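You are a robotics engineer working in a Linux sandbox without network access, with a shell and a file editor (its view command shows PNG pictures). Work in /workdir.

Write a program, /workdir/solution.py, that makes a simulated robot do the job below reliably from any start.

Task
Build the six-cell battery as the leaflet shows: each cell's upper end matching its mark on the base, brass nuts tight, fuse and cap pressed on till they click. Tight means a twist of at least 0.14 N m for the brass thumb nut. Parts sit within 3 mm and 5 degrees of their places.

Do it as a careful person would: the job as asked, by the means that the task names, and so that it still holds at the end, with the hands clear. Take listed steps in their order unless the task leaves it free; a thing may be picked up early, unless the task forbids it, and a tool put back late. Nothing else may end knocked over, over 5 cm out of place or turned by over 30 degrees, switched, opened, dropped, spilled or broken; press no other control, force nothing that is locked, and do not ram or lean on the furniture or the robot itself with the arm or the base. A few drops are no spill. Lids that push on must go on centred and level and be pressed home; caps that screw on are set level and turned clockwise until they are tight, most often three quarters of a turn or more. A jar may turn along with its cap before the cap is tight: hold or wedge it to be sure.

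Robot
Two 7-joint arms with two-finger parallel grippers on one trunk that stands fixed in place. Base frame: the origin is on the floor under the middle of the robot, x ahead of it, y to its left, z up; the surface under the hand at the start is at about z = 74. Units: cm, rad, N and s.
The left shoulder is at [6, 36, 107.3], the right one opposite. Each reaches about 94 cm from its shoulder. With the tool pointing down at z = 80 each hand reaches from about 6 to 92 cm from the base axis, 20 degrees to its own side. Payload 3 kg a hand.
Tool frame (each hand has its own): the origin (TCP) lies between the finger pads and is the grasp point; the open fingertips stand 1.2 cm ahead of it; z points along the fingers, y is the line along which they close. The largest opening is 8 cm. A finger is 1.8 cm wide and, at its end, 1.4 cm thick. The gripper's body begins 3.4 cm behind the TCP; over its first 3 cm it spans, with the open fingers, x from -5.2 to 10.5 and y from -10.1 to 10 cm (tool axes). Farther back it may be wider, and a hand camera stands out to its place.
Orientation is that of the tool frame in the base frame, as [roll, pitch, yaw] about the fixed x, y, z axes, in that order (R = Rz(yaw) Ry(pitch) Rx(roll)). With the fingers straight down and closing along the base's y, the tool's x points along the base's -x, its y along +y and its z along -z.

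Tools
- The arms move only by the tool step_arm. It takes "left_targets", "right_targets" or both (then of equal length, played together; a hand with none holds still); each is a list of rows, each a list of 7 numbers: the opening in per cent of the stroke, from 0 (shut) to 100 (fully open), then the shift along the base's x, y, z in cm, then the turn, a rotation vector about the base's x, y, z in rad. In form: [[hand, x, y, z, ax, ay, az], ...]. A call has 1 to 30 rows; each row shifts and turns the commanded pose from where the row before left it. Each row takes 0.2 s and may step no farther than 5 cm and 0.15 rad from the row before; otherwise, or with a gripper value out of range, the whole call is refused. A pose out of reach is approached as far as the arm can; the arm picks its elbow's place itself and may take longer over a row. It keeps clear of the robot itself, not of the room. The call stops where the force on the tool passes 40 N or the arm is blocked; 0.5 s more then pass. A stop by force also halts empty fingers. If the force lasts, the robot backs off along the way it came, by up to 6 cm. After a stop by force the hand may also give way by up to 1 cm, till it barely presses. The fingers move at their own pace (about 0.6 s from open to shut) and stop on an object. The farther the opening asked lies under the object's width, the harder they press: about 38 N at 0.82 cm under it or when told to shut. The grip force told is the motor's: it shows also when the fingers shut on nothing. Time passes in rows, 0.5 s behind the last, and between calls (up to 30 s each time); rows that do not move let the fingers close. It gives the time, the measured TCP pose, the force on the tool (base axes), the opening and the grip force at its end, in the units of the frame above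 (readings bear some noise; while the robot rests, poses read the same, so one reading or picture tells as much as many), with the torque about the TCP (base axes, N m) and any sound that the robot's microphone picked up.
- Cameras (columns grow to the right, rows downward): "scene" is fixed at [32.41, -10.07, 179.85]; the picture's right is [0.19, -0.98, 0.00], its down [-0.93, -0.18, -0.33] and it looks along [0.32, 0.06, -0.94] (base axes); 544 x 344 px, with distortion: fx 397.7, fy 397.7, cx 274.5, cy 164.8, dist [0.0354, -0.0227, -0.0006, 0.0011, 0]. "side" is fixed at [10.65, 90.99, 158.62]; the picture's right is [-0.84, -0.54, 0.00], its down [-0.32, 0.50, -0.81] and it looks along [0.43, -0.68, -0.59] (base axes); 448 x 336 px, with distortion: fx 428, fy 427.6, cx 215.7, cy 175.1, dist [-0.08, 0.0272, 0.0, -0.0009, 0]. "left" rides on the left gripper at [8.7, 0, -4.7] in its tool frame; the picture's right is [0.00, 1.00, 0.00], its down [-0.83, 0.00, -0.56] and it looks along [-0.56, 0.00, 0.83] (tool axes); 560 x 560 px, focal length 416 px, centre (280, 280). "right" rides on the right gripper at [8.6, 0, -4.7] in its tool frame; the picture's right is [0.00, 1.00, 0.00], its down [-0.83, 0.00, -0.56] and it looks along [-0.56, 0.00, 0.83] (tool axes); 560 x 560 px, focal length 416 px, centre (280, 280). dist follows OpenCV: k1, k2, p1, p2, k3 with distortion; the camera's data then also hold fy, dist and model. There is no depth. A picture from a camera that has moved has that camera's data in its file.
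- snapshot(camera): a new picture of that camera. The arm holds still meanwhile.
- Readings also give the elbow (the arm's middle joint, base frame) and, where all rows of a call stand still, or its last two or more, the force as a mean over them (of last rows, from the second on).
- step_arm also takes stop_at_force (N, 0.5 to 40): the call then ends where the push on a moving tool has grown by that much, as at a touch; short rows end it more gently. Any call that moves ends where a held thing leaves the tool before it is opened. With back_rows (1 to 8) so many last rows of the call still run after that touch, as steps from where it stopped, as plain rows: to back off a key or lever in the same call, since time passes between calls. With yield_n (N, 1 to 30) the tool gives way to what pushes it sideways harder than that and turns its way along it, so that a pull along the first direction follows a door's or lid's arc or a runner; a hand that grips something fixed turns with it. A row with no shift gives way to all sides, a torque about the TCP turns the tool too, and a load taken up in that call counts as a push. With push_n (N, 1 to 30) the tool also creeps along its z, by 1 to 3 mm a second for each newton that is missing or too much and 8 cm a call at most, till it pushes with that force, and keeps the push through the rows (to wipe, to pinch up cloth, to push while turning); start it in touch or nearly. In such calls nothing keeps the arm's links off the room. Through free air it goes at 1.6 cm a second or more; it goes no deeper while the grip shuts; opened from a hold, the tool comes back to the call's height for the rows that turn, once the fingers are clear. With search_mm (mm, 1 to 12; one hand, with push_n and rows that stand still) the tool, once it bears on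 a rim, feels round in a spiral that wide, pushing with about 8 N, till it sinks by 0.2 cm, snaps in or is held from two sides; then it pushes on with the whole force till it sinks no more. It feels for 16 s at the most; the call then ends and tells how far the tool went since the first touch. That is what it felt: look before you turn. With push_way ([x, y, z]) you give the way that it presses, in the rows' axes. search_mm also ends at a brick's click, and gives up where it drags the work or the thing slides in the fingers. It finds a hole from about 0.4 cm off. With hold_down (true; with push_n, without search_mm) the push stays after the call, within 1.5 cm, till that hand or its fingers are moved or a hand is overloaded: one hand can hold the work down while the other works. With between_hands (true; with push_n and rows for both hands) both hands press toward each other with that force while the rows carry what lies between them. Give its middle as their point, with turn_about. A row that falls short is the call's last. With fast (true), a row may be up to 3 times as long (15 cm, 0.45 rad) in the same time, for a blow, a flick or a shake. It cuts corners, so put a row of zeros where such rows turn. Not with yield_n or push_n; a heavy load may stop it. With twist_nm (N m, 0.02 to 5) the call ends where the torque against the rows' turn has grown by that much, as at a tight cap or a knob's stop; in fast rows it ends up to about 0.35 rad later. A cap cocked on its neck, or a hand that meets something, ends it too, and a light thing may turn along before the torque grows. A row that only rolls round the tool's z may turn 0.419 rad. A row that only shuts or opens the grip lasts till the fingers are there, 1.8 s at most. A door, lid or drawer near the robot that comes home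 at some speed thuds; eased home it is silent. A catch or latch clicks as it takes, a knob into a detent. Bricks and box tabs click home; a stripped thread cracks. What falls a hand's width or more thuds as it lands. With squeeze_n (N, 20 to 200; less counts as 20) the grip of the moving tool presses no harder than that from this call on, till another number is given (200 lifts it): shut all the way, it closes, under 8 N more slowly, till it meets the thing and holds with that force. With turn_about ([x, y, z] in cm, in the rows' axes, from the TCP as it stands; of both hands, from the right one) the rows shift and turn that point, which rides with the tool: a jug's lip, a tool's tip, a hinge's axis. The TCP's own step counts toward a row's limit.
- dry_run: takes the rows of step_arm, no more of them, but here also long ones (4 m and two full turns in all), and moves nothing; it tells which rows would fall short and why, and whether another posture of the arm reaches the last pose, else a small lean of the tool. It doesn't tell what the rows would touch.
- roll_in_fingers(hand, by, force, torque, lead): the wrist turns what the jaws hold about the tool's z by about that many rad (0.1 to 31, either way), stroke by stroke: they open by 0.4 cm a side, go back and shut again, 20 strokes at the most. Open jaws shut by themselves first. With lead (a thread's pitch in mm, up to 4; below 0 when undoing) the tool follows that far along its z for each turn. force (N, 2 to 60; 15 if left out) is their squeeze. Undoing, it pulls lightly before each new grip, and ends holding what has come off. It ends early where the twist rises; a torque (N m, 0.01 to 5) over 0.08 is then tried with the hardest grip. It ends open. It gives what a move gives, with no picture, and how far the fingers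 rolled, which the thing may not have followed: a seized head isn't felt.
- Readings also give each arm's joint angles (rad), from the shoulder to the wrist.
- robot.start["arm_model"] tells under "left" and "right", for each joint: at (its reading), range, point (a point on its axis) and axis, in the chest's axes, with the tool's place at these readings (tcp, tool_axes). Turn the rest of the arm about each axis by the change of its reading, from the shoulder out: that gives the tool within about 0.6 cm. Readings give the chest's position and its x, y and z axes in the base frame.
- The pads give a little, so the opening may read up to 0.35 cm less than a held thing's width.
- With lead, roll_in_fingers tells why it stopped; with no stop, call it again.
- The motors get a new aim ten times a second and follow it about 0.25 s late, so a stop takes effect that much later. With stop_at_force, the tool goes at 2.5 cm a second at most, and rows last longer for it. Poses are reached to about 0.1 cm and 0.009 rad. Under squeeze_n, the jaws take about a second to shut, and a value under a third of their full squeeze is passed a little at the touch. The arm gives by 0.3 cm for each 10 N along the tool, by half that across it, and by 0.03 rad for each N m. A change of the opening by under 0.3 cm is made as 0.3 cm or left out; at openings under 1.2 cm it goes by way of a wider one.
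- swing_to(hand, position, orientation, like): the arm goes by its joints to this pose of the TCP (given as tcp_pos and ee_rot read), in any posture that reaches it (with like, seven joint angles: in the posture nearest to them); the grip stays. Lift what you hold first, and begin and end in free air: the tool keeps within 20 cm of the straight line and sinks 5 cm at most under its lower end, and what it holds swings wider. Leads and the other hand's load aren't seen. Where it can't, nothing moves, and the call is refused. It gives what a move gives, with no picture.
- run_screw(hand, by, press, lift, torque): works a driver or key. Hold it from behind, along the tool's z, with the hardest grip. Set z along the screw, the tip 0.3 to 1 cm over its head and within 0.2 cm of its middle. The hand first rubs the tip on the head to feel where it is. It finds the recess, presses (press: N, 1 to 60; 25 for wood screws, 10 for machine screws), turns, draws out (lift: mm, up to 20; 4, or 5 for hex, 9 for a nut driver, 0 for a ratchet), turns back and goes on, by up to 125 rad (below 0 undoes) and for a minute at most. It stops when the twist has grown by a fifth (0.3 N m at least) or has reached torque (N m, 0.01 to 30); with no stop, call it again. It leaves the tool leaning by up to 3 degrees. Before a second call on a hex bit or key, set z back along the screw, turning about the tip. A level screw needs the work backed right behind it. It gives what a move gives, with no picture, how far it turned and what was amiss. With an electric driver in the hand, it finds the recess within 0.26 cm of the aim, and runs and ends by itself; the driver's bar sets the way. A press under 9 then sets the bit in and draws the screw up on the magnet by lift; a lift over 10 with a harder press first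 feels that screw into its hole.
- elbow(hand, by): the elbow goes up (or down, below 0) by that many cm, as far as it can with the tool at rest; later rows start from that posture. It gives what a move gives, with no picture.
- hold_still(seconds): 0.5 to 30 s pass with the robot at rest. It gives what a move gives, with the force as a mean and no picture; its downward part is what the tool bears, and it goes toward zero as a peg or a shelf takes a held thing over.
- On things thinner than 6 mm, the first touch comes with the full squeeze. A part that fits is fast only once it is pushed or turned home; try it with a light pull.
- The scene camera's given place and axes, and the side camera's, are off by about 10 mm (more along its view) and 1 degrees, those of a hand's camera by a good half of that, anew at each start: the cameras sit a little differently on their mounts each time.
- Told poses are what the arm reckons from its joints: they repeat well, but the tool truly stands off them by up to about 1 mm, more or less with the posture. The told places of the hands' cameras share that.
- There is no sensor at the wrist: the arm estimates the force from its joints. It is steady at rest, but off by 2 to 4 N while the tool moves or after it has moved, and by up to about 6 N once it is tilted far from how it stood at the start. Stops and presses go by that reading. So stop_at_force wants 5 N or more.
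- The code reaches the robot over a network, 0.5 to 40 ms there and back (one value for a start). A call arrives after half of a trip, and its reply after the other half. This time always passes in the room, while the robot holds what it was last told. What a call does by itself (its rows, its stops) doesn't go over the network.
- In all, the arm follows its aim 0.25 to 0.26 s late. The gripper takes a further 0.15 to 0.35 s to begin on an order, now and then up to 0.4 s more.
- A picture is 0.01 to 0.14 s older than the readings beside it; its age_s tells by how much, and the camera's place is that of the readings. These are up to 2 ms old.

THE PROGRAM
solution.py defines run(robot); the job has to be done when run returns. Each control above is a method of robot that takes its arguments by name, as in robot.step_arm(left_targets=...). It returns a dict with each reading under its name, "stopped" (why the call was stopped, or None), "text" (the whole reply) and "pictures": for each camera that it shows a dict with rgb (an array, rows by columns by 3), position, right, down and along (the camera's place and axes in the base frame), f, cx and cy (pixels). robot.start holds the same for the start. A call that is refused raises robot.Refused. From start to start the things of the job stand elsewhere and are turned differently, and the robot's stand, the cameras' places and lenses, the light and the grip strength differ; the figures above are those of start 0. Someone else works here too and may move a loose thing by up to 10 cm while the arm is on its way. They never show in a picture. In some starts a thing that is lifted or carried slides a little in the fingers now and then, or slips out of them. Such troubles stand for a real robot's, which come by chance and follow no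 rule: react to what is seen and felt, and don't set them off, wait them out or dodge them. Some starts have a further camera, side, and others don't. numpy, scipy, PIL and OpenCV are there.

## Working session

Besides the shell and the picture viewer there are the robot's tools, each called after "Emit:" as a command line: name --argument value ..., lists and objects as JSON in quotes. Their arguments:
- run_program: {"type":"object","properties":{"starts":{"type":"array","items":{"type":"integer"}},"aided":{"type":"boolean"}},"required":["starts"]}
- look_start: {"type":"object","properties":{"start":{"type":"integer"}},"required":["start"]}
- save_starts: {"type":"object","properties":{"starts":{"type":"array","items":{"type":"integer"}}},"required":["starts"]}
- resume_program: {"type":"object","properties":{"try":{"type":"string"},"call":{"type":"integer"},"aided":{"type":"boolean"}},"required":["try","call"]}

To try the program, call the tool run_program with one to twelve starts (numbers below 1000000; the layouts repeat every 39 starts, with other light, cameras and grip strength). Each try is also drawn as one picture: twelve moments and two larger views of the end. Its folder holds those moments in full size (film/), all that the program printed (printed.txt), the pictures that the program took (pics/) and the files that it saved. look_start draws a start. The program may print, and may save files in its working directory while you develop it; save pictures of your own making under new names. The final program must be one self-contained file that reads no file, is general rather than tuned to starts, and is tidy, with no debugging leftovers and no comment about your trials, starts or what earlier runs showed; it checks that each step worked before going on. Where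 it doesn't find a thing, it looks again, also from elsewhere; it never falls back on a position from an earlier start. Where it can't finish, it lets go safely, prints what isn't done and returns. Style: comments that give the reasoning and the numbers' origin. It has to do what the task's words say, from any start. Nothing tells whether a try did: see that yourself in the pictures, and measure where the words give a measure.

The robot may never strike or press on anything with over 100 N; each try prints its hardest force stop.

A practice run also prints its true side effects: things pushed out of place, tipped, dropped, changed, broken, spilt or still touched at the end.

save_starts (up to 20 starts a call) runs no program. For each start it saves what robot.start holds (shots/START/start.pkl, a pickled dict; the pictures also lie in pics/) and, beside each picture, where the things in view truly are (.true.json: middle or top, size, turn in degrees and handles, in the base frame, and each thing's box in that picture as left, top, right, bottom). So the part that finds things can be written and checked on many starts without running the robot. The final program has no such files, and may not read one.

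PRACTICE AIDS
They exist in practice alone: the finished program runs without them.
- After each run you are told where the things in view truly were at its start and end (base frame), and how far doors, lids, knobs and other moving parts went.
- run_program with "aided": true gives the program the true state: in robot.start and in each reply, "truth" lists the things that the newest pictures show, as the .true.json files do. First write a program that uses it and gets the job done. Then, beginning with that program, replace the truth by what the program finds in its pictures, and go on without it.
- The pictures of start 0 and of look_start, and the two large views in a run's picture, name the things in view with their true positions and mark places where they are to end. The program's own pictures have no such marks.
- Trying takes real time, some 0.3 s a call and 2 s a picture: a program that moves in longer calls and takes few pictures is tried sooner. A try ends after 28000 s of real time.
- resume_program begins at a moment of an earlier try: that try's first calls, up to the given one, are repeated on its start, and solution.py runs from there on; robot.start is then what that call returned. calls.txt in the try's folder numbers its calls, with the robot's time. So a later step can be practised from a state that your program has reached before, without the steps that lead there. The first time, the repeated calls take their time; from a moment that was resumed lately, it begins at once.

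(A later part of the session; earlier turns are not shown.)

```bash
cd /workdir && cat src/c_parts.py src/d_find.py src/e_room.py
```

```text
# ---------------------------------------------------------------------------
# The kit, as measured in close-up pictures. In each part's frame z is up from its
# underside, and x runs along the battery.
# ---------------------------------------------------------------------------

TABLE = 74.0


class Kind:
    """A kind of part: its prisms, the main body first.

    alike: how many turns about its z look the same (0 if it is round).
    sign: the prism that gives it away from above.
    floor: the least score that counts as a find; a clear view scores twice that."""

    def __init__(self, name, shape, alike, sign=0, floor=0.36):
        self.name, self.shape, self.alike, self.sign, self.floor = name, shape, alike, sign, floor
        self.faces = [prism.faces(0.25) for prism in shape]
        self.surface = np.vstack(self.faces)[:, :3]
        self.middle = np.r_[shape[0].corners.mean(0), (shape[0].low + shape[0].high) / 2]
        self.corners = self.surface[ConvexHull(self.surface).vertices]
        self.long = np.ptp(self.surface[:, 0]) > 10

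    def lie(self, where):
        """The part's pose in the frame of the side that it rests on: its own frame if it is upright.

        Otherwise a strip still runs along x; any other part's top points along x, or down."""
        up = where[2, :3]
        if not toppled(where):
            return np.eye(4)
        if self.long:
            return self.resting(turn(np.round(np.arctan2(up[1], up[2]) / np.pi * 2) * np.pi / 2 * EX))
        side = unit(up * (1, 1, 0))
        if self.alike:
            side = np.sign(side) * np.eye(3)[np.abs(side).argmax()]
        return self.resting(turn(np.pi * EX) if up[2] < -0.7 else np.array([EZ, np.cross(side, EZ), side]))

    def resting(self, axes):
        """The pose with these axes that stands on the origin, with its middle over it."""
        return pose(-np.r_[axes[:2] @ self.middle, (self.corners @ axes[2]).min()], axes)

    def rest_frame(self, where):
        return where @ inverse(self.lie(where))

    def flat(self, where, height=None):
        """The nearest pose that rests flat on a side: at a height, or with the middle where it is."""
        lie = self.lie(where)
        frame = level(apply(where, self.middle), yaw_of(self.rest_frame(where))) @ pose(-apply(lie, self.middle))
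        return (frame if height is None else at_height(frame, height)) @ lie

    def over_table(self, where):
        return shifted(where, max(TABLE - apply(where, self.corners)[:, 2].min(), 0) * EZ)

    def lies(self):
        """The ways to rest: upright, on a side, upside down. The fuse and the black holder have two like faces."""
        if self is BOARD:
            # On its side, it leans on its fuse block.
            return [self.resting(turn(roll * DEG * EX)) for roll in (0, 115, -115, 180)]
        turns = [0 * EX, *[np.pi / 2 * EY] * (not self.long), *[np.pi / 2 * EX] * bool(self.alike),
                 *[np.pi * EX] * (self not in (FUSE, BLACK))]
        return [self.lie(pose(axes=turn(rotvec))) for rotvec in turns]

    def turned(self, where, rotvec):
        """The pose turned about the part's middle, in the axes of its rest frame."""
        return where @ pose(self.middle, turn(rotvec @ self.lie(where)[:3, :3])) @ pose(-self.middle)


def toppled(where):
    return where[2, 2] < 0.7


POST_X, POST_TOP, NUT_SEAT = 8.2, 10.8, 10.0
CELL_X = np.arange(6) * 2.4 - 6
MARK_Y = -2.0
SOCKET_X, FUSE_X = -4.0, 3.2
POST_HOLES = [circle(0.56, (x, 0)) for x in (-POST_X, POST_X)]
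POCKETS = [circle(2.17, (x, 0)) for x in CELL_X]
PADS = [outline(3.8, 1.2, 0.45, (x, 0)) for x in (-4.8, 0, 4.8)]
WINDOWS = [outline(1.72, 0.95, 0, (SOCKET_X, 0)), outline(3.76, 1.52, 0, (FUSE_X, 0))]
POSTS = [rod('metal', 0.5, 1.0, POST_TOP - 0.1, (x, 0)) for x in (-POST_X, POST_X)]


def cell(name, bottom, top):
    return Kind(name, [rod('green', 2.1, 1.1, 5.9), rod(bottom, 2.1, 0.08, 1.1), rod(top, 2.1, 5.9, 6.9),
                       rod(top, 1.9, 6.95, 7.0, rims=[circle(0.96)])], 0, sign=2, floor=0.24)


BASE = Kind('base', [Prism('orange', 19.2, 5.2, 0.2, 1.0, 0.6,
                           rims=[outline(1.8, 0.9, 0, (x, MARK_Y)) for x in CELL_X]), *POSTS], 1)
LINK = Kind('link strip', [Prism('blue', 18, 2.8, 0, 0.6, 0.3, rims=POST_HOLES + PADS, under=POST_HOLES)], 2)
BLACK = Kind('black holder', [Prism('black', 18, 2.8, 0, 1.2, 0.3, rims=POST_HOLES + POCKETS,
                                    under=POST_HOLES + POCKETS)], 2)
GREY = Kind('grey holder', [Prism('grey', 18, 2.8, 0, 1.2, 0.3, under=POST_HOLES + POCKETS,
                                  rims=POST_HOLES + [circle(1.58, (x, 0)) for x in CELL_X])], 2)
BOARD = Kind('contact board', [
    Prism('green', 18, 2.8, 0, 0.2, 0.3, under=POST_HOLES,
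          rims=POST_HOLES + [outline(0.84, 1.4, 0, (x, 0)) for x in (-6.4, 6.4)]),
    Prism('brass', 1.6, 0.84, 0.2, 2.0, 0.05, (SOCKET_X, 0), spacing=0.15),
    Prism('black', 3.6, 1.4, 0.2, 1.7, 0.1, (FUSE_X, 0))], 1, floor=0.3)
COVER = Kind('cover', [Prism('orange', 18.4, 3.2, 0, 1.0, 0.5, rims=POST_HOLES + WINDOWS,
                             under=POST_HOLES + WINDOWS)], 1)
# All that tells these two from their plain undersides: the link strip's pads, the cover's line of print.
TOP_MARKS = {LINK: PADS, COVER: [outline(3.4, 0.3, 0, (-0.9, 0), spacing=0.08)]}
# Cells are named for the end that is up: red is plus, black is minus.
PLUS, MINUS = cell('plus cell', 'black', 'red'), cell('minus cell', 'red', 'black')
NUT = Kind('nut', [rod('brass', 1.98, 0.38, 1.12, spacing=0.15),
                   rod('brass', 1.3, 0, 0.38, spacing=0.15, under=[circle(0.61)]),
                   rod('brass', 1.88, 1.14, 1.2, rims=[circle(0.61)], spacing=0.1)], 0)
CAP = Kind('cap', [Prism('red', 2.15, 1.35, 0.03, 1.56, 0.17, spacing=0.12, under=[outline(1.7, 0.92, spacing=0.12)])],
           2, floor=0.42)
# The fuse is described lying flat, with its blades along +y; FUSE_UP stands it on its body's foot.
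FUSE = Kind('fuse', [Prism('purple', 2.85, 1.95, 0.03, 0.87, 0.05, (0, -0.6), spacing=0.15),
                     *[Prism('metal', 0.8, 1.2, 0.39, 0.51, 0, (x, 1.0), spacing=0.15) for x in (-0.8, 0.8)]], 1)
FUSE_UP = pose(axes=turn(-np.pi / 2 * EX)) @ pose((0, -0.4, -0.45))
CELLS, SMALL = (PLUS, MINUS), (NUT, CAP, FUSE)
# Tall parts come first: knowing them tells which views of the others are hidden.
KIT = (*CELLS, LINK, BLACK, GREY, BOARD, COVER, *SMALL)


class Part:
    def __init__(self, kind, where):
        self.kind, self.pose = kind, where
        # Whether it has been measured from close by, and found to lie flat.
        self.inspected, self.square = False, False

    @property
    def middle(self):
        return apply(self.pose, self.kind.middle)

    @property
    def points(self):
        return apply(self.pose, self.kind.surface)

    def solids(self, margin=0.1):
        shape = [rod(None, 2.1, 0, 7)] if self.kind in CELLS else self.kind.shape
        return [prism.solid(self.pose, margin) for prism in shape]

    def gap(self, points):
        """The least distance from this part's surface to any of the points."""
        return np.min(cKDTree(self.points).query(points)[0])
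# ---------------------------------------------------------------------------
# Finding the parts
# ---------------------------------------------------------------------------

# Maps of the bench: rows run along x, columns along y.
MAP_CORNER, MAP_STEP, MAP_SIZE = np.array([24.0, -63.0]), 0.3, (290, 440)
MAP_XY = MAP_CORNER + MAP_STEP * np.moveaxis(np.indices(MAP_SIZE), 0, -1)
# Parts lie on the table, on 0.6 cm boards, or (strips) on the tray's 1.4 cm rails.
SHELVES = (0, 0.6, 1.4)


def on_plane(view, image, corner, down, rows):
    """A view's image as it would lie on a plane: rows along down, columns along y."""
    camera = np.array([[view.f, 0, view.centre[0]], [0, view.f, view.centre[1]], [0, 0, 1]])
    plane = np.column_stack([MAP_STEP * EY, MAP_STEP * down, corner - view.pose[:3, 3]])
    return cv2.warpPerspective(image, camera @ view.pose[:3, :3].T @ plane, (MAP_SIZE[1], rows),
                               flags=cv2.INTER_LINEAR | cv2.WARP_INVERSE_MAP)


def past_hand(view):
    """An image that is 1 where the view looks past the fingers and what they hold."""
    pixels = np.stack(np.meshgrid(*[np.linspace(3, n - 4, 70) for n in view.size]), -1)
    free = view.sees(view.pose[:3, 3] + 30 * view.ray(pixels)).astype(np.float32)
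    return cv2.resize(cv2.erode(free, np.ones((3, 3))), tuple(view.size))


def paint_maps(views, paint, heights):
    """For each height over the table, the share of the views that see the paint at each place."""
    sums = np.zeros((len(heights), *MAP_SIZE, 2), np.float32)
    for view in views:
        free = past_hand(view)
        image = np.dstack([likeness(view.rgb / view.camera.white, paint) * free, free])
        sums += [on_plane(view, image, np.r_[MAP_CORNER, TABLE + height], EX, MAP_SIZE[0]) for height in heights]
    return sums[..., 0] / np.maximum(sums[..., 1], 2)


def proposals(kind, views, count, lie=np.eye(4), paint=None):
    """The poses, likeliest first, where the part's sign fills its patch and ends round it."""
    sign = 0 if toppled(lie) else kind.sign
    points = apply(lie, kind.faces[sign][:, :3])
    length, width, height = np.ptp(points, axis=0)
    shelves = SHELVES[:3 if kind.long else 2]
    # The sides show the same paint, so the patch is fullest a little under the top.
    images = paint_maps(views, paint or kind.shape[sign].paint, np.add(shelves, points[:, 2].max() - 0.3 * height))
    half = int(length / 2 / MAP_STEP) + 5
    x, y = np.mgrid[-half:half + 1, -half:half + 1] * MAP_STEP
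    best, found = np.zeros(MAP_SIZE, np.float32), np.zeros((*MAP_SIZE, 2))
    for yaw in np.arange(0, np.pi, 1.3 / length) if kind.alike or toppled(lie) else [0]:
        along, across = x * np.cos(yaw) + y * np.sin(yaw), y * np.cos(yaw) - x * np.sin(yaw)
        outside = np.maximum(np.abs(along) - length / 2, np.abs(across) - width / 2)
        patch, ring = outside < 0, (outside > 0.4) & (outside < 1.2)
        kernel = patch / patch.sum() - ring / ring.sum()
        if kind is GREY:
            # Furniture may be the same grey, but has no row of holes.
            holes = np.hypot(along[..., None] - CELL_X, across[..., None]).min(-1) < 0.7
            kernel += 0.7 * (patch / patch.sum() - holes / holes.sum())
        for shelf, image in zip(shelves, images):
            score = cv2.filter2D(image, -1, kernel)
            found[score > best] = shelf, yaw
            best = np.maximum(best, score)
    floor = max(0.08, 0.3 * best.max())
    while count and best.max() > floor:
        peak = np.unravel_index(best.argmax(), MAP_SIZE)
        shelf, yaw = found[peak]
        yield level((*MAP_XY[peak], TABLE + shelf), yaw) @ pose(-apply(lie, kind.middle) * (1, 1, 0)) @ lie, best[peak]
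        cv2.circle(best, (int(peak[1]), int(peak[0])), int((1.3 + length / 4) / MAP_STEP), 0, -1)
        count -= 1


def painted_share(kind, views, where, hidden_by=()):
    """How much of the part's surface shows its own paint, if the part is there."""
    shares = [np.zeros(1)]
    solids = [prism.solid(where, -0.04) for prism in kind.shape]
    for k, faces in enumerate(kind.faces):
        faces = faces[::len(kind.surface) // 400 + 1]
        points, normals = apply(where, faces[:, :3]), faces[:, 3:] @ where[:3, :3].T
        for view in views:
            seen = points[np.sum(unit(view.pose[:3, 3] - points) * normals, axis=1) > 0.3]
            seen = seen[view.sees(seen, [*solids[:k], *solids[k + 1:], *hidden_by])]
            if len(seen):
                colours, paint = view.colours(view.project(seen)[None]), kind.shape[k].paint
                # Warm light cancels the grey's blue tinge; but the table is neutral too, so that counts less.
                neutral = 0.7 * likeness(colours, 'neutral') if paint == 'grey' else 0
                shares.append(np.maximum(likeness(colours, paint), neutral)[0])
    return float(np.concatenate(shares).mean())


# Scores of confirm: bare table gets under 0.15, a part that is plainly in view over 0.6.
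PRESENT, PLAIN = 0.22, 0.6


def confirm(kind, views, guess, spread, reaches, hidden_by=(), frame=None, shape=None):
    """Fit a part that is known to be near the guess: its pose, and a score from 0 to 1.

    From close by, glare may cover a whole face, so the paint only makes half of the score."""
    where, share = fit(shape or kind.shape, views, guess, spread, reaches, hidden_by, frame)
    return where, share * (1 + painted_share(kind, views, where, hidden_by)) / 2


def best_views(kind, views, where, hidden_by=(), count=5):
    """The views that show a part largest and whole."""
    points = apply(where, kind.surface[::len(kind.surface) // 30])
    merit = [view.sees(points, hidden_by).mean() ** 2 / distance(view.pose[:3, 3], where[:3, 3]) for view in views]
    return [views[k] for k in np.argsort(merit)[::-1][:count] if merit[k] > 0.2 * max(merit)]


def starting_poses(kind, guess):
    """Where to start a fit: flat, as guessed, a shelf higher or lower, turned, or leaning on some edge."""
    flat = kind.flat(guess)
    guesses = [guess] if tilt_of(kind.rest_frame(guess)) < 0.02 else [guess, flat][::1 if kind.long else -1]
    guesses += [shifted(flat, EZ * z) for z in (-0.6, 0.6) if kind.rest_frame(flat)[2, 3] + z > TABLE - 0.4]
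    if kind in (LINK, BLACK, GREY, BOARD, COVER):
        guesses += [kind.turned(flat, EX * roll) for roll in (0.3, -0.3, 0.6, -0.6)]
    if kind in CELLS and toppled(guess):
        guesses += [flat @ pose(EZ * z) for z in (-0.8, 0.8)]
    if kind in (CAP, FUSE) or kind is NUT and toppled(guess):
        guesses += [kind.turned(flat, EZ * yaw) for yaw in (0.8, -0.8, 1.6)]
    if kind in SMALL:
        guesses += [kind.turned(flat, turn(EZ * bearing) @ EX * 0.5) for bearing in np.arange(6) * np.pi / 3]
    return guesses


def match(kind, views, guess, reach, hidden_by=(), thorough=True):
    """The part's pose within reach cm of a guess, and a score from 0 to 1 for edges and paint.

    Edges that run side by side are easily taken for each other, so a flat part stays flat and a
    strip keeps its roll while the search is wide. A thorough search starts from several guesses."""
    views = best_views(kind, views, guess, hidden_by)
    best = guess, 0.0
    if not views:
        return best
    sideways = abs(guess[2, 2]) < 0.7
    spin = 0.3 if kind.alike or sideways else 0.001
    tip = 0.1 if kind in KIT and (kind not in CELLS or sideways) else 0.003
    for start in starting_poses(kind, guess)[:None if thorough else 1]:
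        roll = 2 * tip if kind in SMALL and tilt_of(kind.rest_frame(start)) > 0.05 else 1e-4
        rough = fit(kind.shape, views, start, [reach] * 3 + [roll, 2 * tip if kind.long else roll, spin],
                    reach * np.array([1, 0.6, 0.35]), hidden_by, kind.rest_frame(start))[0]
        for flip in (0, np.pi)[:1 + (kind.alike == 1 or sideways)]:
            where = kind.turned(rough, flip * EZ)
            where, share = fit(kind.shape, views, where, [0.2, 0.2, 0.2, tip, tip, spin], (0.15, 0.07), hidden_by,
                               kind.rest_frame(where))
            # Lying flat is by far the commonest, so a lean has to earn its place.
            lean = min(tilt_of(kind.rest_frame(where)) * (0.6 if kind in SMALL else 0.2), 0.15)
            score = share * painted_share(kind, views, where, hidden_by) * (1 - lean)
            if kind in (NUT, CAP):
                # Their hollow undersides add edges that have to be found, and are the proof of a lie.
                score *= 1 + 0.12 * np.mean([unit(where[:3, 3] - view.pose[:3, 3]) @ where[:3, 2] > 0.25 for view in views])
            best = max(best, (where, score), key=lambda result: result[1])
        if best[1] > 2 * kind.floor and not sideways:
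            break
    return best


def likeliest_lie(kind, views, where, hidden_by, *found):
    """The pose of a part that from afar looks much the same on any of its sides; found are matches so far."""
    frame = kind.rest_frame(kind.flat(where))
    frame[:2, 3] = apply(where, kind.middle)[:2]
    found += tuple(match(kind, views, frame @ pose(-apply(lie, kind.middle) * (1, 1, 0)) @ lie, 0.4, hidden_by)
                   for lie in kind.lies())
    log('LIES', [(round(tilt_of(w) / DEG), round(s, 2)) for w, s in found])  #DBG

    def merit(where, score):
        # With its foot hidden, a wrong lie fits as well as the right one, but sunk into the table.
        sunk = distance(kind.over_table(where)[:3, 3], where[:3, 3])
        return score * (1 - 0.05 * toppled(where)) * (1 - np.clip(sunk - 0.1, 0, 0.5))

    return max(found, key=lambda result: merit(*result))[0]


def right_way_up(kind, views, where, hidden_by):
    """The pose of a strip with a plain underside, turned over if its upper face says so."""
    points, normals = (np.vstack(column) for column in zip(*TOP_MARKS[kind]))
    upright = where[2, 2] > 0
    sides = [apply(where, np.insert(points + way * normals, 2, kind.shape[0].high * upright, axis=1))
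             for way in (-0.14, 0.14)]
    changes = []
    for view in views:
        within, beyond = (np.log(view.colours(view.project(side)[None])[0] + 0.05) for side in sides)
        changes += list(np.abs(within - beyond).max(1)[view.sees(sides[0], hidden_by) & view.sees(sides[1], hidden_by)])
    log('FACE', kind.name, upright, len(changes) / len(points), np.mean(np.array(changes) > 0.15))  #DBG
    # The colour changes by 15 per cent across more than half of the marks' outline, and nowhere on a plain face.
    if len(changes) > 0.3 * len(points) and (np.mean(np.array(changes) > 0.15) > 0.2) != upright:
        return kind.turned(where, np.pi * EX)
    return where


def shelf_under(views, frame, hidden_by):
    """The height of the table or of a wooden board, whichever a small part's rest frame stands on.

    Its measured height may be off by half of the step between them, so the colour round it has a say."""
    def doubt(height, paint):
        ring = np.insert(circle(4.5, frame[:2, 3])[0], 2, height, axis=1)
        alike = np.concatenate([likeness(view.colours(view.project(ring)[None]), paint)[0][view.sees(ring, hidden_by)]
                                for view in views])
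        log('SHELF', round(frame[2, 3], 2), paint, round(alike.sum() / max(len(alike), 1), 2))  #DBG
        return abs(frame[2, 3] - height) - 0.35 * alike.sum() / max(len(alike), 1), height

    return min(doubt(TABLE, 'table'), doubt(TABLE + SHELVES[1], 'wood'))[1]


def hiding(parts, place):
    """The solids of the tall parts that may stand between a camera and a place."""
    return [solid for part in parts
            if part.points[:, 2].max() > TABLE + 5 and 1.5 < distance(part.middle[:2], place[:2]) < 18
            for solid in part.solids()]


def search(kind, views, count, known, last_seen=(), **how):
    """Up to count parts of a kind that are not among the known ones. how goes to proposals."""
    if count < 1:
        return []
    guesses = []
    for guess, contrast in [*[(where, 1.0) for where in last_seen], *proposals(kind, views, count + 8, **how)]:
        middle = apply(guess, kind.middle)
        if all(part.gap(middle) > 1.1 for part in known):
            hidden_by = hiding(known, middle)
            share = painted_share(kind, best_views(kind, views, guess, hidden_by), guess, hidden_by)
            if share > 0.15:
                guesses.append((share * contrast, guess, hidden_by))
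    guesses = sorted(guesses, key=lambda guess: -guess[0])[:count + 2]
    found = []
    for thorough in (False, True)['lie' in how:]:
        for k, (_, guess, hidden_by) in enumerate(guesses):
            clear = [j for j, (_, score) in enumerate(found) if score > 2 * kind.floor]
            if len(clear) < count and k not in clear:
                found[k:k + 1] = [match(kind, views, guess, 1.0 if kind.long else 0.5, hidden_by, thorough)]
    parts = []
    for where, score in sorted(found, key=lambda result: -result[1]):
        part = Part(kind, kind.over_table(where))
        part.score = score  #DBG
        if score > kind.floor and all(other.gap(part.middle) > 1.1 for other in parts):
            parts.append(part)
    return parts[:count]
# ---------------------------------------------------------------------------
# What else stands on the bench
# ---------------------------------------------------------------------------

# The leaflets lean back by 30 degrees and reach some 26 cm over the table.
LEAFLET_WAY, LEAFLET_TOP = np.array([np.sin(30 * DEG), 0, np.cos(30 * DEG)]), 26
LEAFLET_FEET = np.arange(70, 110, 0.5)


def disc(radius):
    return cv2.getStructuringElement(cv2.MORPH_ELLIPSE, (2 * round(radius / MAP_STEP) + 1,) * 2)


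def map_cells(points):
    cells = np.rint((points[..., :2] - MAP_CORNER) / MAP_STEP).astype(int)
    return np.clip(cells[..., 0], 0, MAP_SIZE[0] - 1), np.clip(cells[..., 1], 0, MAP_SIZE[1] - 1)


def agreement(views, corners, down, rows):
    """For each place on parallel planes: how many pairs of views agree on a pattern, and see it.

    The cameras stood mostly side by side, so it is the changes along y that tell depth."""
    totals = np.zeros((len(corners), rows, MAP_SIZE[1], 3), np.float32)
    own, counts = np.zeros((2, len(corners), rows, MAP_SIZE[1]), np.float32)
    for view in views:
        image = np.dstack([np.sqrt(cv2.GaussianBlur(view.rgb, (0, 0), 1.2) / view.camera.white), past_hand(view)])
        for k, corner in enumerate(corners):
            layer = on_plane(view, image, corner, down, rows)
            seen = cv2.erode((layer[..., 3] > 0.99).astype(np.float32), np.ones((9, 9)))
            slope = cv2.Sobel(layer[..., :3], -1, 1, 0, scale=1 / 8)
            energy = np.einsum('ijk,ijk->ij', slope, slope)
            # The small term keeps the grain on plain surfaces from counting as a pattern.
            gain = seen / np.sqrt(cv2.blur(energy, (7, 7)) + 2e-4)
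            totals[k] += slope * gain[..., None]
            own[k] += energy * gain ** 2
            counts[k] += seen
    pairs = np.einsum('hijk,hijk->hij', totals, totals) - own
    return np.array([cv2.blur(layer, (7, 7)) for layer in pairs]), counts * (counts - 1)


def leaflet_pairs(views):
    """The agreement in each upright band of the planes that the leaflets might stand in."""
    corners = [np.r_[x, MAP_CORNER[1], TABLE] + 2 * LEAFLET_WAY for x in LEAFLET_FEET]
    return np.array([cv2.blur(pairs.mean(1), (3, 1)) for pairs in agreement(views, corners, LEAFLET_WAY, 60)])


def leaflet_heights(pairs):
    """The leaflets' feet stand in one line; there is a gap only where it is seen to be blank."""
    columns, last = np.arange(MAP_SIZE[1]), len(LEAFLET_FEET) - 1
    lines = [np.clip(np.rint(k + skew * (columns / MAP_SIZE[1] - 0.5)), 0, last).astype(int)
             for k in range(last + 1) for skew in range(-30, 31, 2)]
    line = max(lines, key=lambda line: np.sum(pairs[0, line, columns] / (pairs[1, line, columns] + 6)))
    agreeing, seeing = pairs[:, line, columns]
    # On print, 0.3 to 0.7 of the pairs agree. A gap has under 0.2 for 2.7 cm, and ends where the print begins.
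    blank, faint = (agreeing < share * (seeing - 2) for share in (0.2, 0.42))
    gaps = ndimage.binary_propagation(ndimage.binary_erosion(blank, iterations=4), mask=faint)
    heights = (MAP_XY[..., 0] - LEAFLET_FEET[line]) * LEAFLET_WAY[2] / LEAFLET_WAY[0]
    # The window of 7 cells has narrowed the gaps.
    return np.clip(heights, 0, LEAFLET_TOP) * ~ndimage.binary_dilation(gaps, iterations=2)


class Room:
    """Maps of heights over the table without the kit: the leaflets, and the low clutter.

    The clutter's map is only good to a centimetre or so: it guides choices, but rules none out."""

    def __init__(self, views, parts, before=None):
        # The leaflets stay where they are, so each survey adds to what is known of them.
        self.pairs = leaflet_pairs(views) + (before.pairs if before else 0)
        self.leaflets = leaflet_heights(self.pairs)
        heights = np.arange(0, 7, 0.4)
        corners = [np.r_[MAP_CORNER, TABLE + height] for height in heights]
        agreeing, seeing = agreement(views, corners, EX, MAP_SIZE[0])
        scores = agreeing / np.maximum(seeing, 6)
        clutter = np.where(scores.max(0) > 0.45, heights[scores.argmax(0)], 0).astype(np.float32)
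        clutter = np.maximum(cv2.medianBlur(clutter, 5), 0.6 * (paint_maps(views, 'wood', [0.6])[0] > 0.5))
        bare = paint_maps(views, 'table', [0])[0] > 0.55
        for part in parts:
            under = np.full(MAP_SIZE, 99, np.float32)
            np.minimum.at(under, map_cells(part.points), part.points[:, 2] - TABLE)
            clutter = np.minimum(clutter, cv2.erode(under, disc(1.8)))
            if tilt_of(part.pose) < 2 * DEG and part.pose[2, 3] < TABLE + 0.3:
                bare |= cv2.erode(under, disc(1.2)) < 99
        self.clutter = clutter.astype(np.float32)
        # The floor may look like the table, which is 59 cm deep up to the leaflets' feet.
        depth = MAP_XY[self.leaflets > 0][:, 0].min() - MAP_XY[..., 0]
        bare &= (self.clutter < 0.5) & (depth > 0) & (depth < 54)
        self.bare = cv2.morphologyEx(bare.astype(np.uint8), cv2.MORPH_CLOSE, disc(0.6)) > 0


class Relief:
    """Heights that the hand has to stay over, with a narrow and a wide margin to the sides."""

    def __init__(self, room, parts):
        heights = room.leaflets.astype(np.float32)
        for part in parts:
            points = part.points
            np.maximum.at(heights, map_cells(points), points[:, 2] - TABLE)
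        self.narrow, self.wide = cv2.dilate(heights, disc(0.3)), cv2.dilate(heights, disc(1.2))
        self.clutter = room.clutter


def headroom(heights, points):
    """By how much the lowest of the points stays over a map of heights."""
    return float(np.min(points[:, 2] - TABLE - heights[map_cells(points)]))
```

```bash
cd /workdir && cat src/f_arm.py src/z_run.py src/_dbg.py
```

```text
# ---------------------------------------------------------------------------
# The arms
# ---------------------------------------------------------------------------

DOWN = np.diag([-1.0, 1.0, -1.0])
STROKE = 8.0


def tool_axes(yaw, lean=(0, 0, 0)):
    """Fingers down and turned by yaw, then leant by a level rotation vector."""
    return turn(lean) @ turn(EZ * yaw) @ DOWN


def lean_toward(bearing, angle):
    """The lean that points the fingers by an angle toward a bearing."""
    return angle * np.array([np.sin(bearing), -np.cos(bearing), 0])


def lean_of(tool):
    return np.pi - tilt_of(tool)


def yaw_and_lean(axes):
    lean = unit(np.array([axes[1, 2], -axes[0, 2], 0])) * lean_of(axes)
    return yaw_of(turn(-lean) @ axes @ DOWN), lean


def block_points(xs, ys, zs, spacing=1.0):
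    """Points all over a box, given its limits along each axis."""
    grid = np.stack(np.meshgrid(*[np.linspace(*span, int(np.ptp(span) / spacing) + 2) for span in (xs, ys, zs)]), -1)
    inner = np.zeros(grid.shape[:3], bool)
    inner[1:-1, 1:-1, 1:-1] = True
    return grid[~inner]


# The hand in its tool frame, measured in pictures: body, the box on its back, camera, strut, wrist.
HAND = np.vstack([
    block_points((-2.2, 2.2), (-10, 10), (-9.5, -3.4), 1.3),
    block_points((-5.2, -2.2), (-1.6, 1.6), (-7.4, -3.7)),
    block_points((7.5, 9.6), (-1.2, 1.2), (-5.9, -4.1)),
    block_points((8.6, 10.6), (-1.2, 1.2), (-7.4, -5.9)),
    np.linspace((2.2, 0, -8.6), (8.1, 0, -6.2), 8),
    [(4.4 * np.cos(a), 4.4 * np.sin(a), z) for a in np.arange(16) * np.pi / 8 for z in (-10.3, -13, -16, -20)]])
BOWL = unit(block_points((-1, 1), (-1, 1), (-1, 0), 0.3))
# One finger, from its pad outward: 1.8 wide, and 1.4 thick at its tip, 2.6 at its root.
TIP = 1.2
FINGER = np.vstack([block_points((-0.9, 0.9), (0, thick), (z, z), 0.35)
                    for z, thick in ((TIP, 1.4), (0, 1.7), (-1.7, 2.2), (-3.4, 2.6))])
FINGER = np.unique(FINGER, axis=0)


def finger_points(opening):
    points = FINGER + (0, opening / 2, 0)
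    return np.vstack([points, points * (1, -1, 1)])


def finger_solids(tool, width):
    """A box round each finger, a little generous, for what the fingers hide."""
    return [Prism(None, 2.3, 3.0, -3.5, 1.25, 0, (0, side * (width / 2 + 1.45))).solid(tool) for side in (1, -1)]


class Trouble(Exception):
    """Something is not as expected; the bench has to be looked over again."""


class Failure(Exception):
    """The job can't be finished."""


class Rig:
    """The robot and its newest readings."""

    def __init__(self, robot):
        self.robot, self.readings, self.heard = robot, dict(robot.start), ''

    @property
    def clicked(self):
        """Whether a catch has been heard to snap shut, and not to pop open since."""
        return self.heard.rfind('snap') > self.heard.rfind('pop')

    def call(self, tool, **arguments):
        reply = getattr(self.robot, tool)(**arguments)
        self.readings.update(reply)
        self.heard += reply['text']
        log('   ', '+' + tool, {k: (len(v) if 'targets' in k else v) for k, v in arguments.items() if k not in ('position', 'like', 'orientation')}, brief(reply, arguments))  #DBG
        return reply


class Arm:
    def __init__(self, rig, side):
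        self.rig, self.side = rig, side
        self.sign = 1 if side == 'left' else -1
        self.shoulder = np.array([6, 36 * self.sign, 107.3])
        self.opening = STROKE
        self.camera = Camera()
        # The part in the hand, and its pose in the tool's frame.
        self.load, self.held = None, None
        self.home, self.other = pose((40, 50 * self.sign, 110), DOWN), None
        # Normal equations for compare; the small term settles what the poses so far leave open.
        self.bias, self.equations = np.zeros(3), 0.05 * np.eye(6, 7)
        self.compare(View(rig.readings['pictures'][side], self.camera))
        self.aim = self.pose

    def compare(self, view):
        """Learn from a picture how the camera's told place stands to the tool's reading.

        The reading has a steady bias of 0.5 mm or so, and the camera may be told a few mm off its
        usual seat. Only the latter turns with the tool, so least squares tell them apart."""
        tool = shifted(self.pose, -self.bias)
        slopes = np.c_[np.eye(3), tool[:3, :3]]
        self.equations += slopes.T @ np.c_[slopes, view.told[:3, 3] - apply(tool, CAMERA[:3, 3])]
        self.bias, off = np.linalg.solve(self.equations[:, :6], self.equations[:, 6]).reshape(2, 3)
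        self.camera.seat = shifted(CAMERA, off)

    def reading(self, name):
        return np.array(self.rig.readings[f'{self.side}_{name}'])

    @property
    def pose(self):
        return pose(self.reading('tcp_pos') + self.bias,
                    Rotation.from_euler('xyz', self.reading('ee_rot')).as_matrix())

    @property
    def width(self):
        return float(self.reading('width'))

    def bearing(self, place):
        return np.arctan2(*(place - self.shoulder)[1::-1])

    def wrist_turn(self, target):
        """How far the last joint stands from the middle of its range, near enough.

        That middle is 45 degrees inward of the line from the shoulder."""
        return wrap(yaw_and_lean(target[:3, :3])[0] - self.bearing(target[:3, 3]) + self.sign * 45 * DEG)

    def upright(self, place, wrist_turn):
        """The axes of fingers that point down at a place, with the last joint turned by so much."""
        return tool_axes(self.bearing(place) - self.sign * 45 * DEG + wrist_turn)

    def wrist(self, tool):
        """The wrist's centre: 20.7 behind the TCP and 8.8 off the tool's axis, toward the shoulder."""
        along, outward = tool[:3, 2], unit((tool[:3, 3] - self.shoulder) * (1, 1, 0))
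        return tool[:3, 3] - 20.7 * along - 8.8 * unit(outward - along * (outward @ along))

    def wrist_clear(self, relief, tool):
        """Whether the wrist, a ball of 8 cm radius, stays over things; it comes low when the tool leans far."""
        return headroom(np.maximum(relief.wide, relief.clutter), self.wrist(tool) + 8 * BOWL) > 0.5

    def reach_left(self, target):
        """By how much the wrist's centre stays within the arm's stretch, which is 71.9 by its model."""
        return 71.9 - distance(self.wrist(target), self.shoulder)

    def might_reach(self, target):
        # The last joint turns 164 degrees each way; 10 are kept for the rough reckoning.
        return self.reach_left(target) > 0.8 and abs(self.wrist_turn(target)) < 154 * DEG

    @property
    def parked(self):
        return distance(self.aim[:3, 3], self.home[:3, 3]) < 1

    def way_home(self):
        # 100 is over everything, even with a cell in the hand.
        return [] if self.parked else [at_height(self.aim, max(self.aim[2, 3], 100)), self.home]

    def reaches(self, *targets):
        """Whether the robot's own dry run gets through these poses, once the other arm is parked."""
        def long_rows(arm, ends):
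            return [tool for leg in zip([arm.aim, *ends], ends) for tool in arm.path(*leg)[::-6][::-1]]

        first, then = long_rows(self.other, self.other.way_home()), long_rows(self, targets)
        rows = {self.side + '_targets': self.rows([self.aim] * len(first) + then)}
        if first:
            rows[self.other.side + '_targets'] = self.other.rows(first + first[-1:] * len(then))
        try:
            return 'every row is in reach' in self.rig.robot.dry_run(**rows)['text']
        except self.rig.robot.Refused:
            return False

    def path(self, start, end, pace=4.5):
        """Poses from start to end, a row apart; the wrist turns through its range's middle."""
        (yaw, lean), (_, last_lean) = yaw_and_lean(start[:3, :3]), yaw_and_lean(end[:3, :3])
        swing = (self.wrist_turn(end) - self.wrist_turn(start)
                 + self.bearing(end[:3, 3]) - self.bearing(start[:3, 3]))
        shift = end[:3, 3] - start[:3, 3]
        count = int(max(np.linalg.norm(shift) / pace, (abs(swing) + distance(lean, last_lean)) / 0.14)) + 1
        return [pose(start[:3, 3] + s * shift, tool_axes(yaw + s * swing, lean + s * (last_lean - lean)))
                for s in np.arange(1, count + 1) / count]

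    def rows(self, poses):
        return [[100 * self.opening / STROKE, *map(float, b[:3, 3] - a[:3, 3]),
                 *map(float, rotvec_of(b[:3, :3] @ a[:3, :3].T))] for a, b in zip([self.aim, *poses], poses)]

    def follow(self, poses, **options):
        """Play poses row by row. True if the arm got to the last one."""
        for k in range(0, len(poses), 30):
            rows = self.rows(poses[k:k + 30])
            reply = self.rig.call('step_arm', **{self.side + '_targets': rows}, **options)
            self.aim = poses[k:k + 30][-1]
            # After a stop, or short of a far pose, the robot's own aim is where it stands.
            miss = difference(self.aim, self.pose)
            if reply['stopped'] or np.linalg.norm(miss[:3]) > 0.6 or np.linalg.norm(miss[3:]) > 0.06:
                self.aim = self.pose
            if self.load and self.width < 0.2:
                lost, self.load = self.load, None
                raise Trouble(f'the {lost.kind.name} slipped out of the fingers')
            if reply['stopped']:
                return False
        return not poses or self.aim is poses[-1]

    def move(self, *targets, pace=4.5, **options):
        poses = [self.aim]
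        for target in targets:
            poses += self.path(poses[-1], target, pace)
        return self.follow(poses[1:], **options)

    def swing(self, target):
        """Go to a pose high in the air, and arrive with the elbow on top.

        Row by row the elbow wanders, and near the shoulder that winds the first joints to their ends."""
        like = [-self.sign * self.bearing(target[:3, 3]), 0, 0, 2.2, 0, 1.1, self.sign * self.wrist_turn(target) - 0.79]
        try:
            self.rig.call('swing_to', hand=self.side, position=target[:3, 3].tolist(), like=list(map(float, like)),
                          orientation=Rotation.from_matrix(target[:3, :3]).as_euler('xyz').tolist())
            self.aim = self.pose
        except self.rig.robot.Refused:
            log('SWING REFUSED')  #DBG
            self.move(target)

    def park(self):
        if not self.parked:
            self.move(self.way_home()[0])
            self.swing(self.home)

    def straighten(self):
        """Bring the elbow back on top; the third joint tells how far it has wandered."""
        if abs(self.reading('joint angles')[2]) > 0.8:
            self.rig.call('elbow', hand=self.side, by=30)
        if abs(self.reading('joint angles')[2]) > 1.2:
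            self.move(at_height(self.aim, max(self.aim[2, 3], 100)))
            self.swing(self.home)

    def settle(self, target, points, within=0.035):
        """Go to the target so that points of the tool's frame are right from side to side.

        The arm ignores steps under 1 mm and lands with a scatter that its readings show,
        so it goes 4 mm up and back, aiming off by most of its last miss."""
        def miss():
            return np.linalg.norm((apply(self.pose, points) - apply(target, points))[:, :2], axis=1).max()

        if miss() > 0.3 or np.linalg.norm(difference(target, self.pose)[3:]) > 0.03:
            self.move(target, pace=2)
        for _ in range(6):
            if miss() < within:
                return
            aim = nudged(self.aim, -0.7 * difference(target, self.pose))
            self.move(shifted(aim, 0.4 * EZ) @ level((0, 0, 0), 0.012), aim)

    def grip(self, opening, **options):
        self.opening = float(np.clip(opening, 0, STROKE))
        self.follow([self.aim], **options)
        return self.width

    def look(self, past_load=True):
        picture = self.rig.robot.snapshot(camera=self.side)['pictures'][self.side]
        view = View(picture, self.camera, finger_solids(self.pose, self.width))
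        self.compare(view)
        if self.load and past_load:
            view.solids += Part(self.load.kind, view.tool @ self.held).solids()
        keep(self, picture)  #DBG
        return view
def run(robot):
    robot = prepare(robot)  #DBG
    job = Job(robot)
    restore(job)  #DBG
    try:
        job.build()
        print('The battery is built.')
    except (Failure, robot.Refused) as failure:
        left = [step.kind.name for step in STEPS[job.done:]] + ['tightening the nuts'] * (not job.tight)
        print(f'Stopped because {failure}. Not done: {", ".join(left)}.')
    job.withdraw()
    truth(job, 'all')  #DBG
import pickle as _pickle, time as _time, re as _re
np.set_printoptions(precision=3, suppress=True, linewidth=200)
_T0 = _time.time()
_KEPT = []
def log(*a):
    with open('log.txt', 'a') as f:
        print(f'{_time.time()-_T0:6.1f}', *a, file=f)
def brief(r, a=None):
    sides = [s for s in ('left', 'right') if a is None or s + '_targets' in a or a.get('hand') == s]
    t = r.get('text', '')
    extra = [l for l in t.split('\n') if not _re.match(r'(left|right)[_ ]|time_s|chest', l)]
    return f"t={r.get('time_s')} " + ' '.join(f"{s[0].upper()}{r.get(s+'_tcp_pos')} F{r.get(s+'_ft_force')} w{r.get(s+'_width')} J{np.round(r.get(s+'_joint angles'),1).tolist()}" for s in sides) + ' | ' + ' / '.join(extra)[:700]
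def keep(arm, picture):
    _KEPT.append(dict(side=arm.side, pic={k: v for k, v in picture.items() if k != 'rgb'}, tool=arm.pose, width=arm.width, mount=arm.camera.mount.copy(), seat=arm.camera.seat, white=arm.camera.white))
    _pickle.dump(_KEPT, open('kept.pkl', 'wb'))
    log('    picture', len(_KEPT) - 1, arm.side)
QUICK = False
def report(job):
    b = job.bench
    log('FOUND', ' '.join(f"{p.kind.name[:5]}{np.round(p.middle,1)}t{tilt_of(p.pose)/DEG:.0f}s{getattr(p,'score',0):.2f}" for p in (b.battery, *b.loose)))
    _pickle.dump(dict(parts=[(p.kind.name, p.pose) for p in (b.battery, *b.loose)], room=b.room.__dict__,
                      cameras={a.side: (a.camera.mount, a.camera.white) for a in job.arms}), open(f'bench{job.surveys}.pkl', 'wb'))
def truth(job, word):
    r = job.rig.robot.snapshot(camera='scene')
    if 'truth' in r:
        log('TRUTH', ' '.join(f"{t['name'].replace('battery ','').replace('lithium ','').replace('brass thumb ','')}{t['centre']}y{t.get('yaw',0):.0f}t{t.get('tilt')}" for t in r['truth'] if any(w in t['name'] for w in (('battery base', 'link', 'cell', 'contact', 'battery cover', 'brass', 'fuse', 'socket cap') if word == 'all' else (word.split()[-1], 'battery base')))))
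class Counting:
    def __init__(self, robot, first=0):
        self._robot, self.calls, self.Refused, self.start = robot, first, robot.Refused, robot.start
        globals()["_T0"] = _time.time()
    def __getattr__(self, name):
        def call(**k):
            self.calls += 1
            if _time.time() - _T0 > LIMIT and not getattr(Counting, 'over', 0):
                Counting.over = 1
                raise Failure('out of real time')
            r = getattr(self._robot, name)(**k)
            if name == 'dry_run' and 'every row' not in r['text']: log('    DRY', r['text'][:200].replace('\n', ' '))
            return r
        return call
LIMIT = 1500
def _pack(p):
    return p and (BUILT.index(p.kind) if p.kind in BUILT else p.kind.name, {k: v for k, v in p.__dict__.items() if k != 'kind'})
def _unpack(t):
    if not t: return None
    p = Part(BUILT[t[0]] if isinstance(t[0], int) else [k for k in KIT if k.name == t[0]][0], None)
    p.__dict__.update(t[1])
    return p
def checkpoint(job):
    b, n = job.bench, job.rig.robot.calls
    if b.room is None: return
    log('STATE', n, job.done)
    _pickle.dump(dict(job={k: v for k, v in job.__dict__.items() if k not in ('rig', 'arms', 'bench')}, heard=job.rig.heard[-2000:],
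        battery=_pack(b.battery), loose=[_pack(p) for p in b.loose], blocked=b.blocked, decoys=[_pack(p) for p in b.decoys], room=f'bench{job.surveys}.pkl',
        arms=[dict(opening=a.opening, camera=a.camera.__dict__, load=_pack(a.load), held=a.held, bias=a.bias, equations=a.equations, aim=a.aim) for a in job.arms]), open(f'state{n}.pkl', 'wb'))
def prepare(robot):
    robot = Counting(robot, RESUME[1] if RESUME else 0)
    if RESUME:
        l, r = robot.snapshot(camera='left'), robot.snapshot(camera='right')
        robot.start = {**robot.hold_still(seconds=0.5), 'pictures': {**l['pictures'], **r['pictures']}}
    return robot
def restore(job):
    if not RESUME: return
    folder, n = RESUME
    s = _pickle.load(open(f'{folder}/state{n}.pkl', 'rb')); b = job.bench
    job.__dict__.update(s['job']); job.rig.heard = s['heard']
    b.battery, b.loose, b.blocked = _unpack(s['battery']), [_unpack(t) for t in s['loose']], s['blocked']
    b.decoys = [_unpack(t) for t in s.get("decoys", [])]
    b.room = Room.__new__(Room); b.room.__dict__ = _pickle.load(open(f"{folder}/{s['room']}", 'rb'))['room']
    b.room.__dict__.setdefault('pairs', 0)
    for a, t in zip(job.arms, s['arms']):
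        a.opening, a.load, a.held = t["opening"], _unpack(t["load"]), t["held"]
        a.bias, a.equations = t.get('bias', a.bias), t.get('equations', a.equations)
        a.aim = a.pose if t["aim"] is None or distance(t["aim"][:3, 3], a.pose[:3, 3]) > 0.3 else t["aim"]; a.camera.__dict__.update(t['camera'])
        if a.load and a.load.kind in BUILT: a.load = b.battery
    report(job)
    return job
RESUME = None
```

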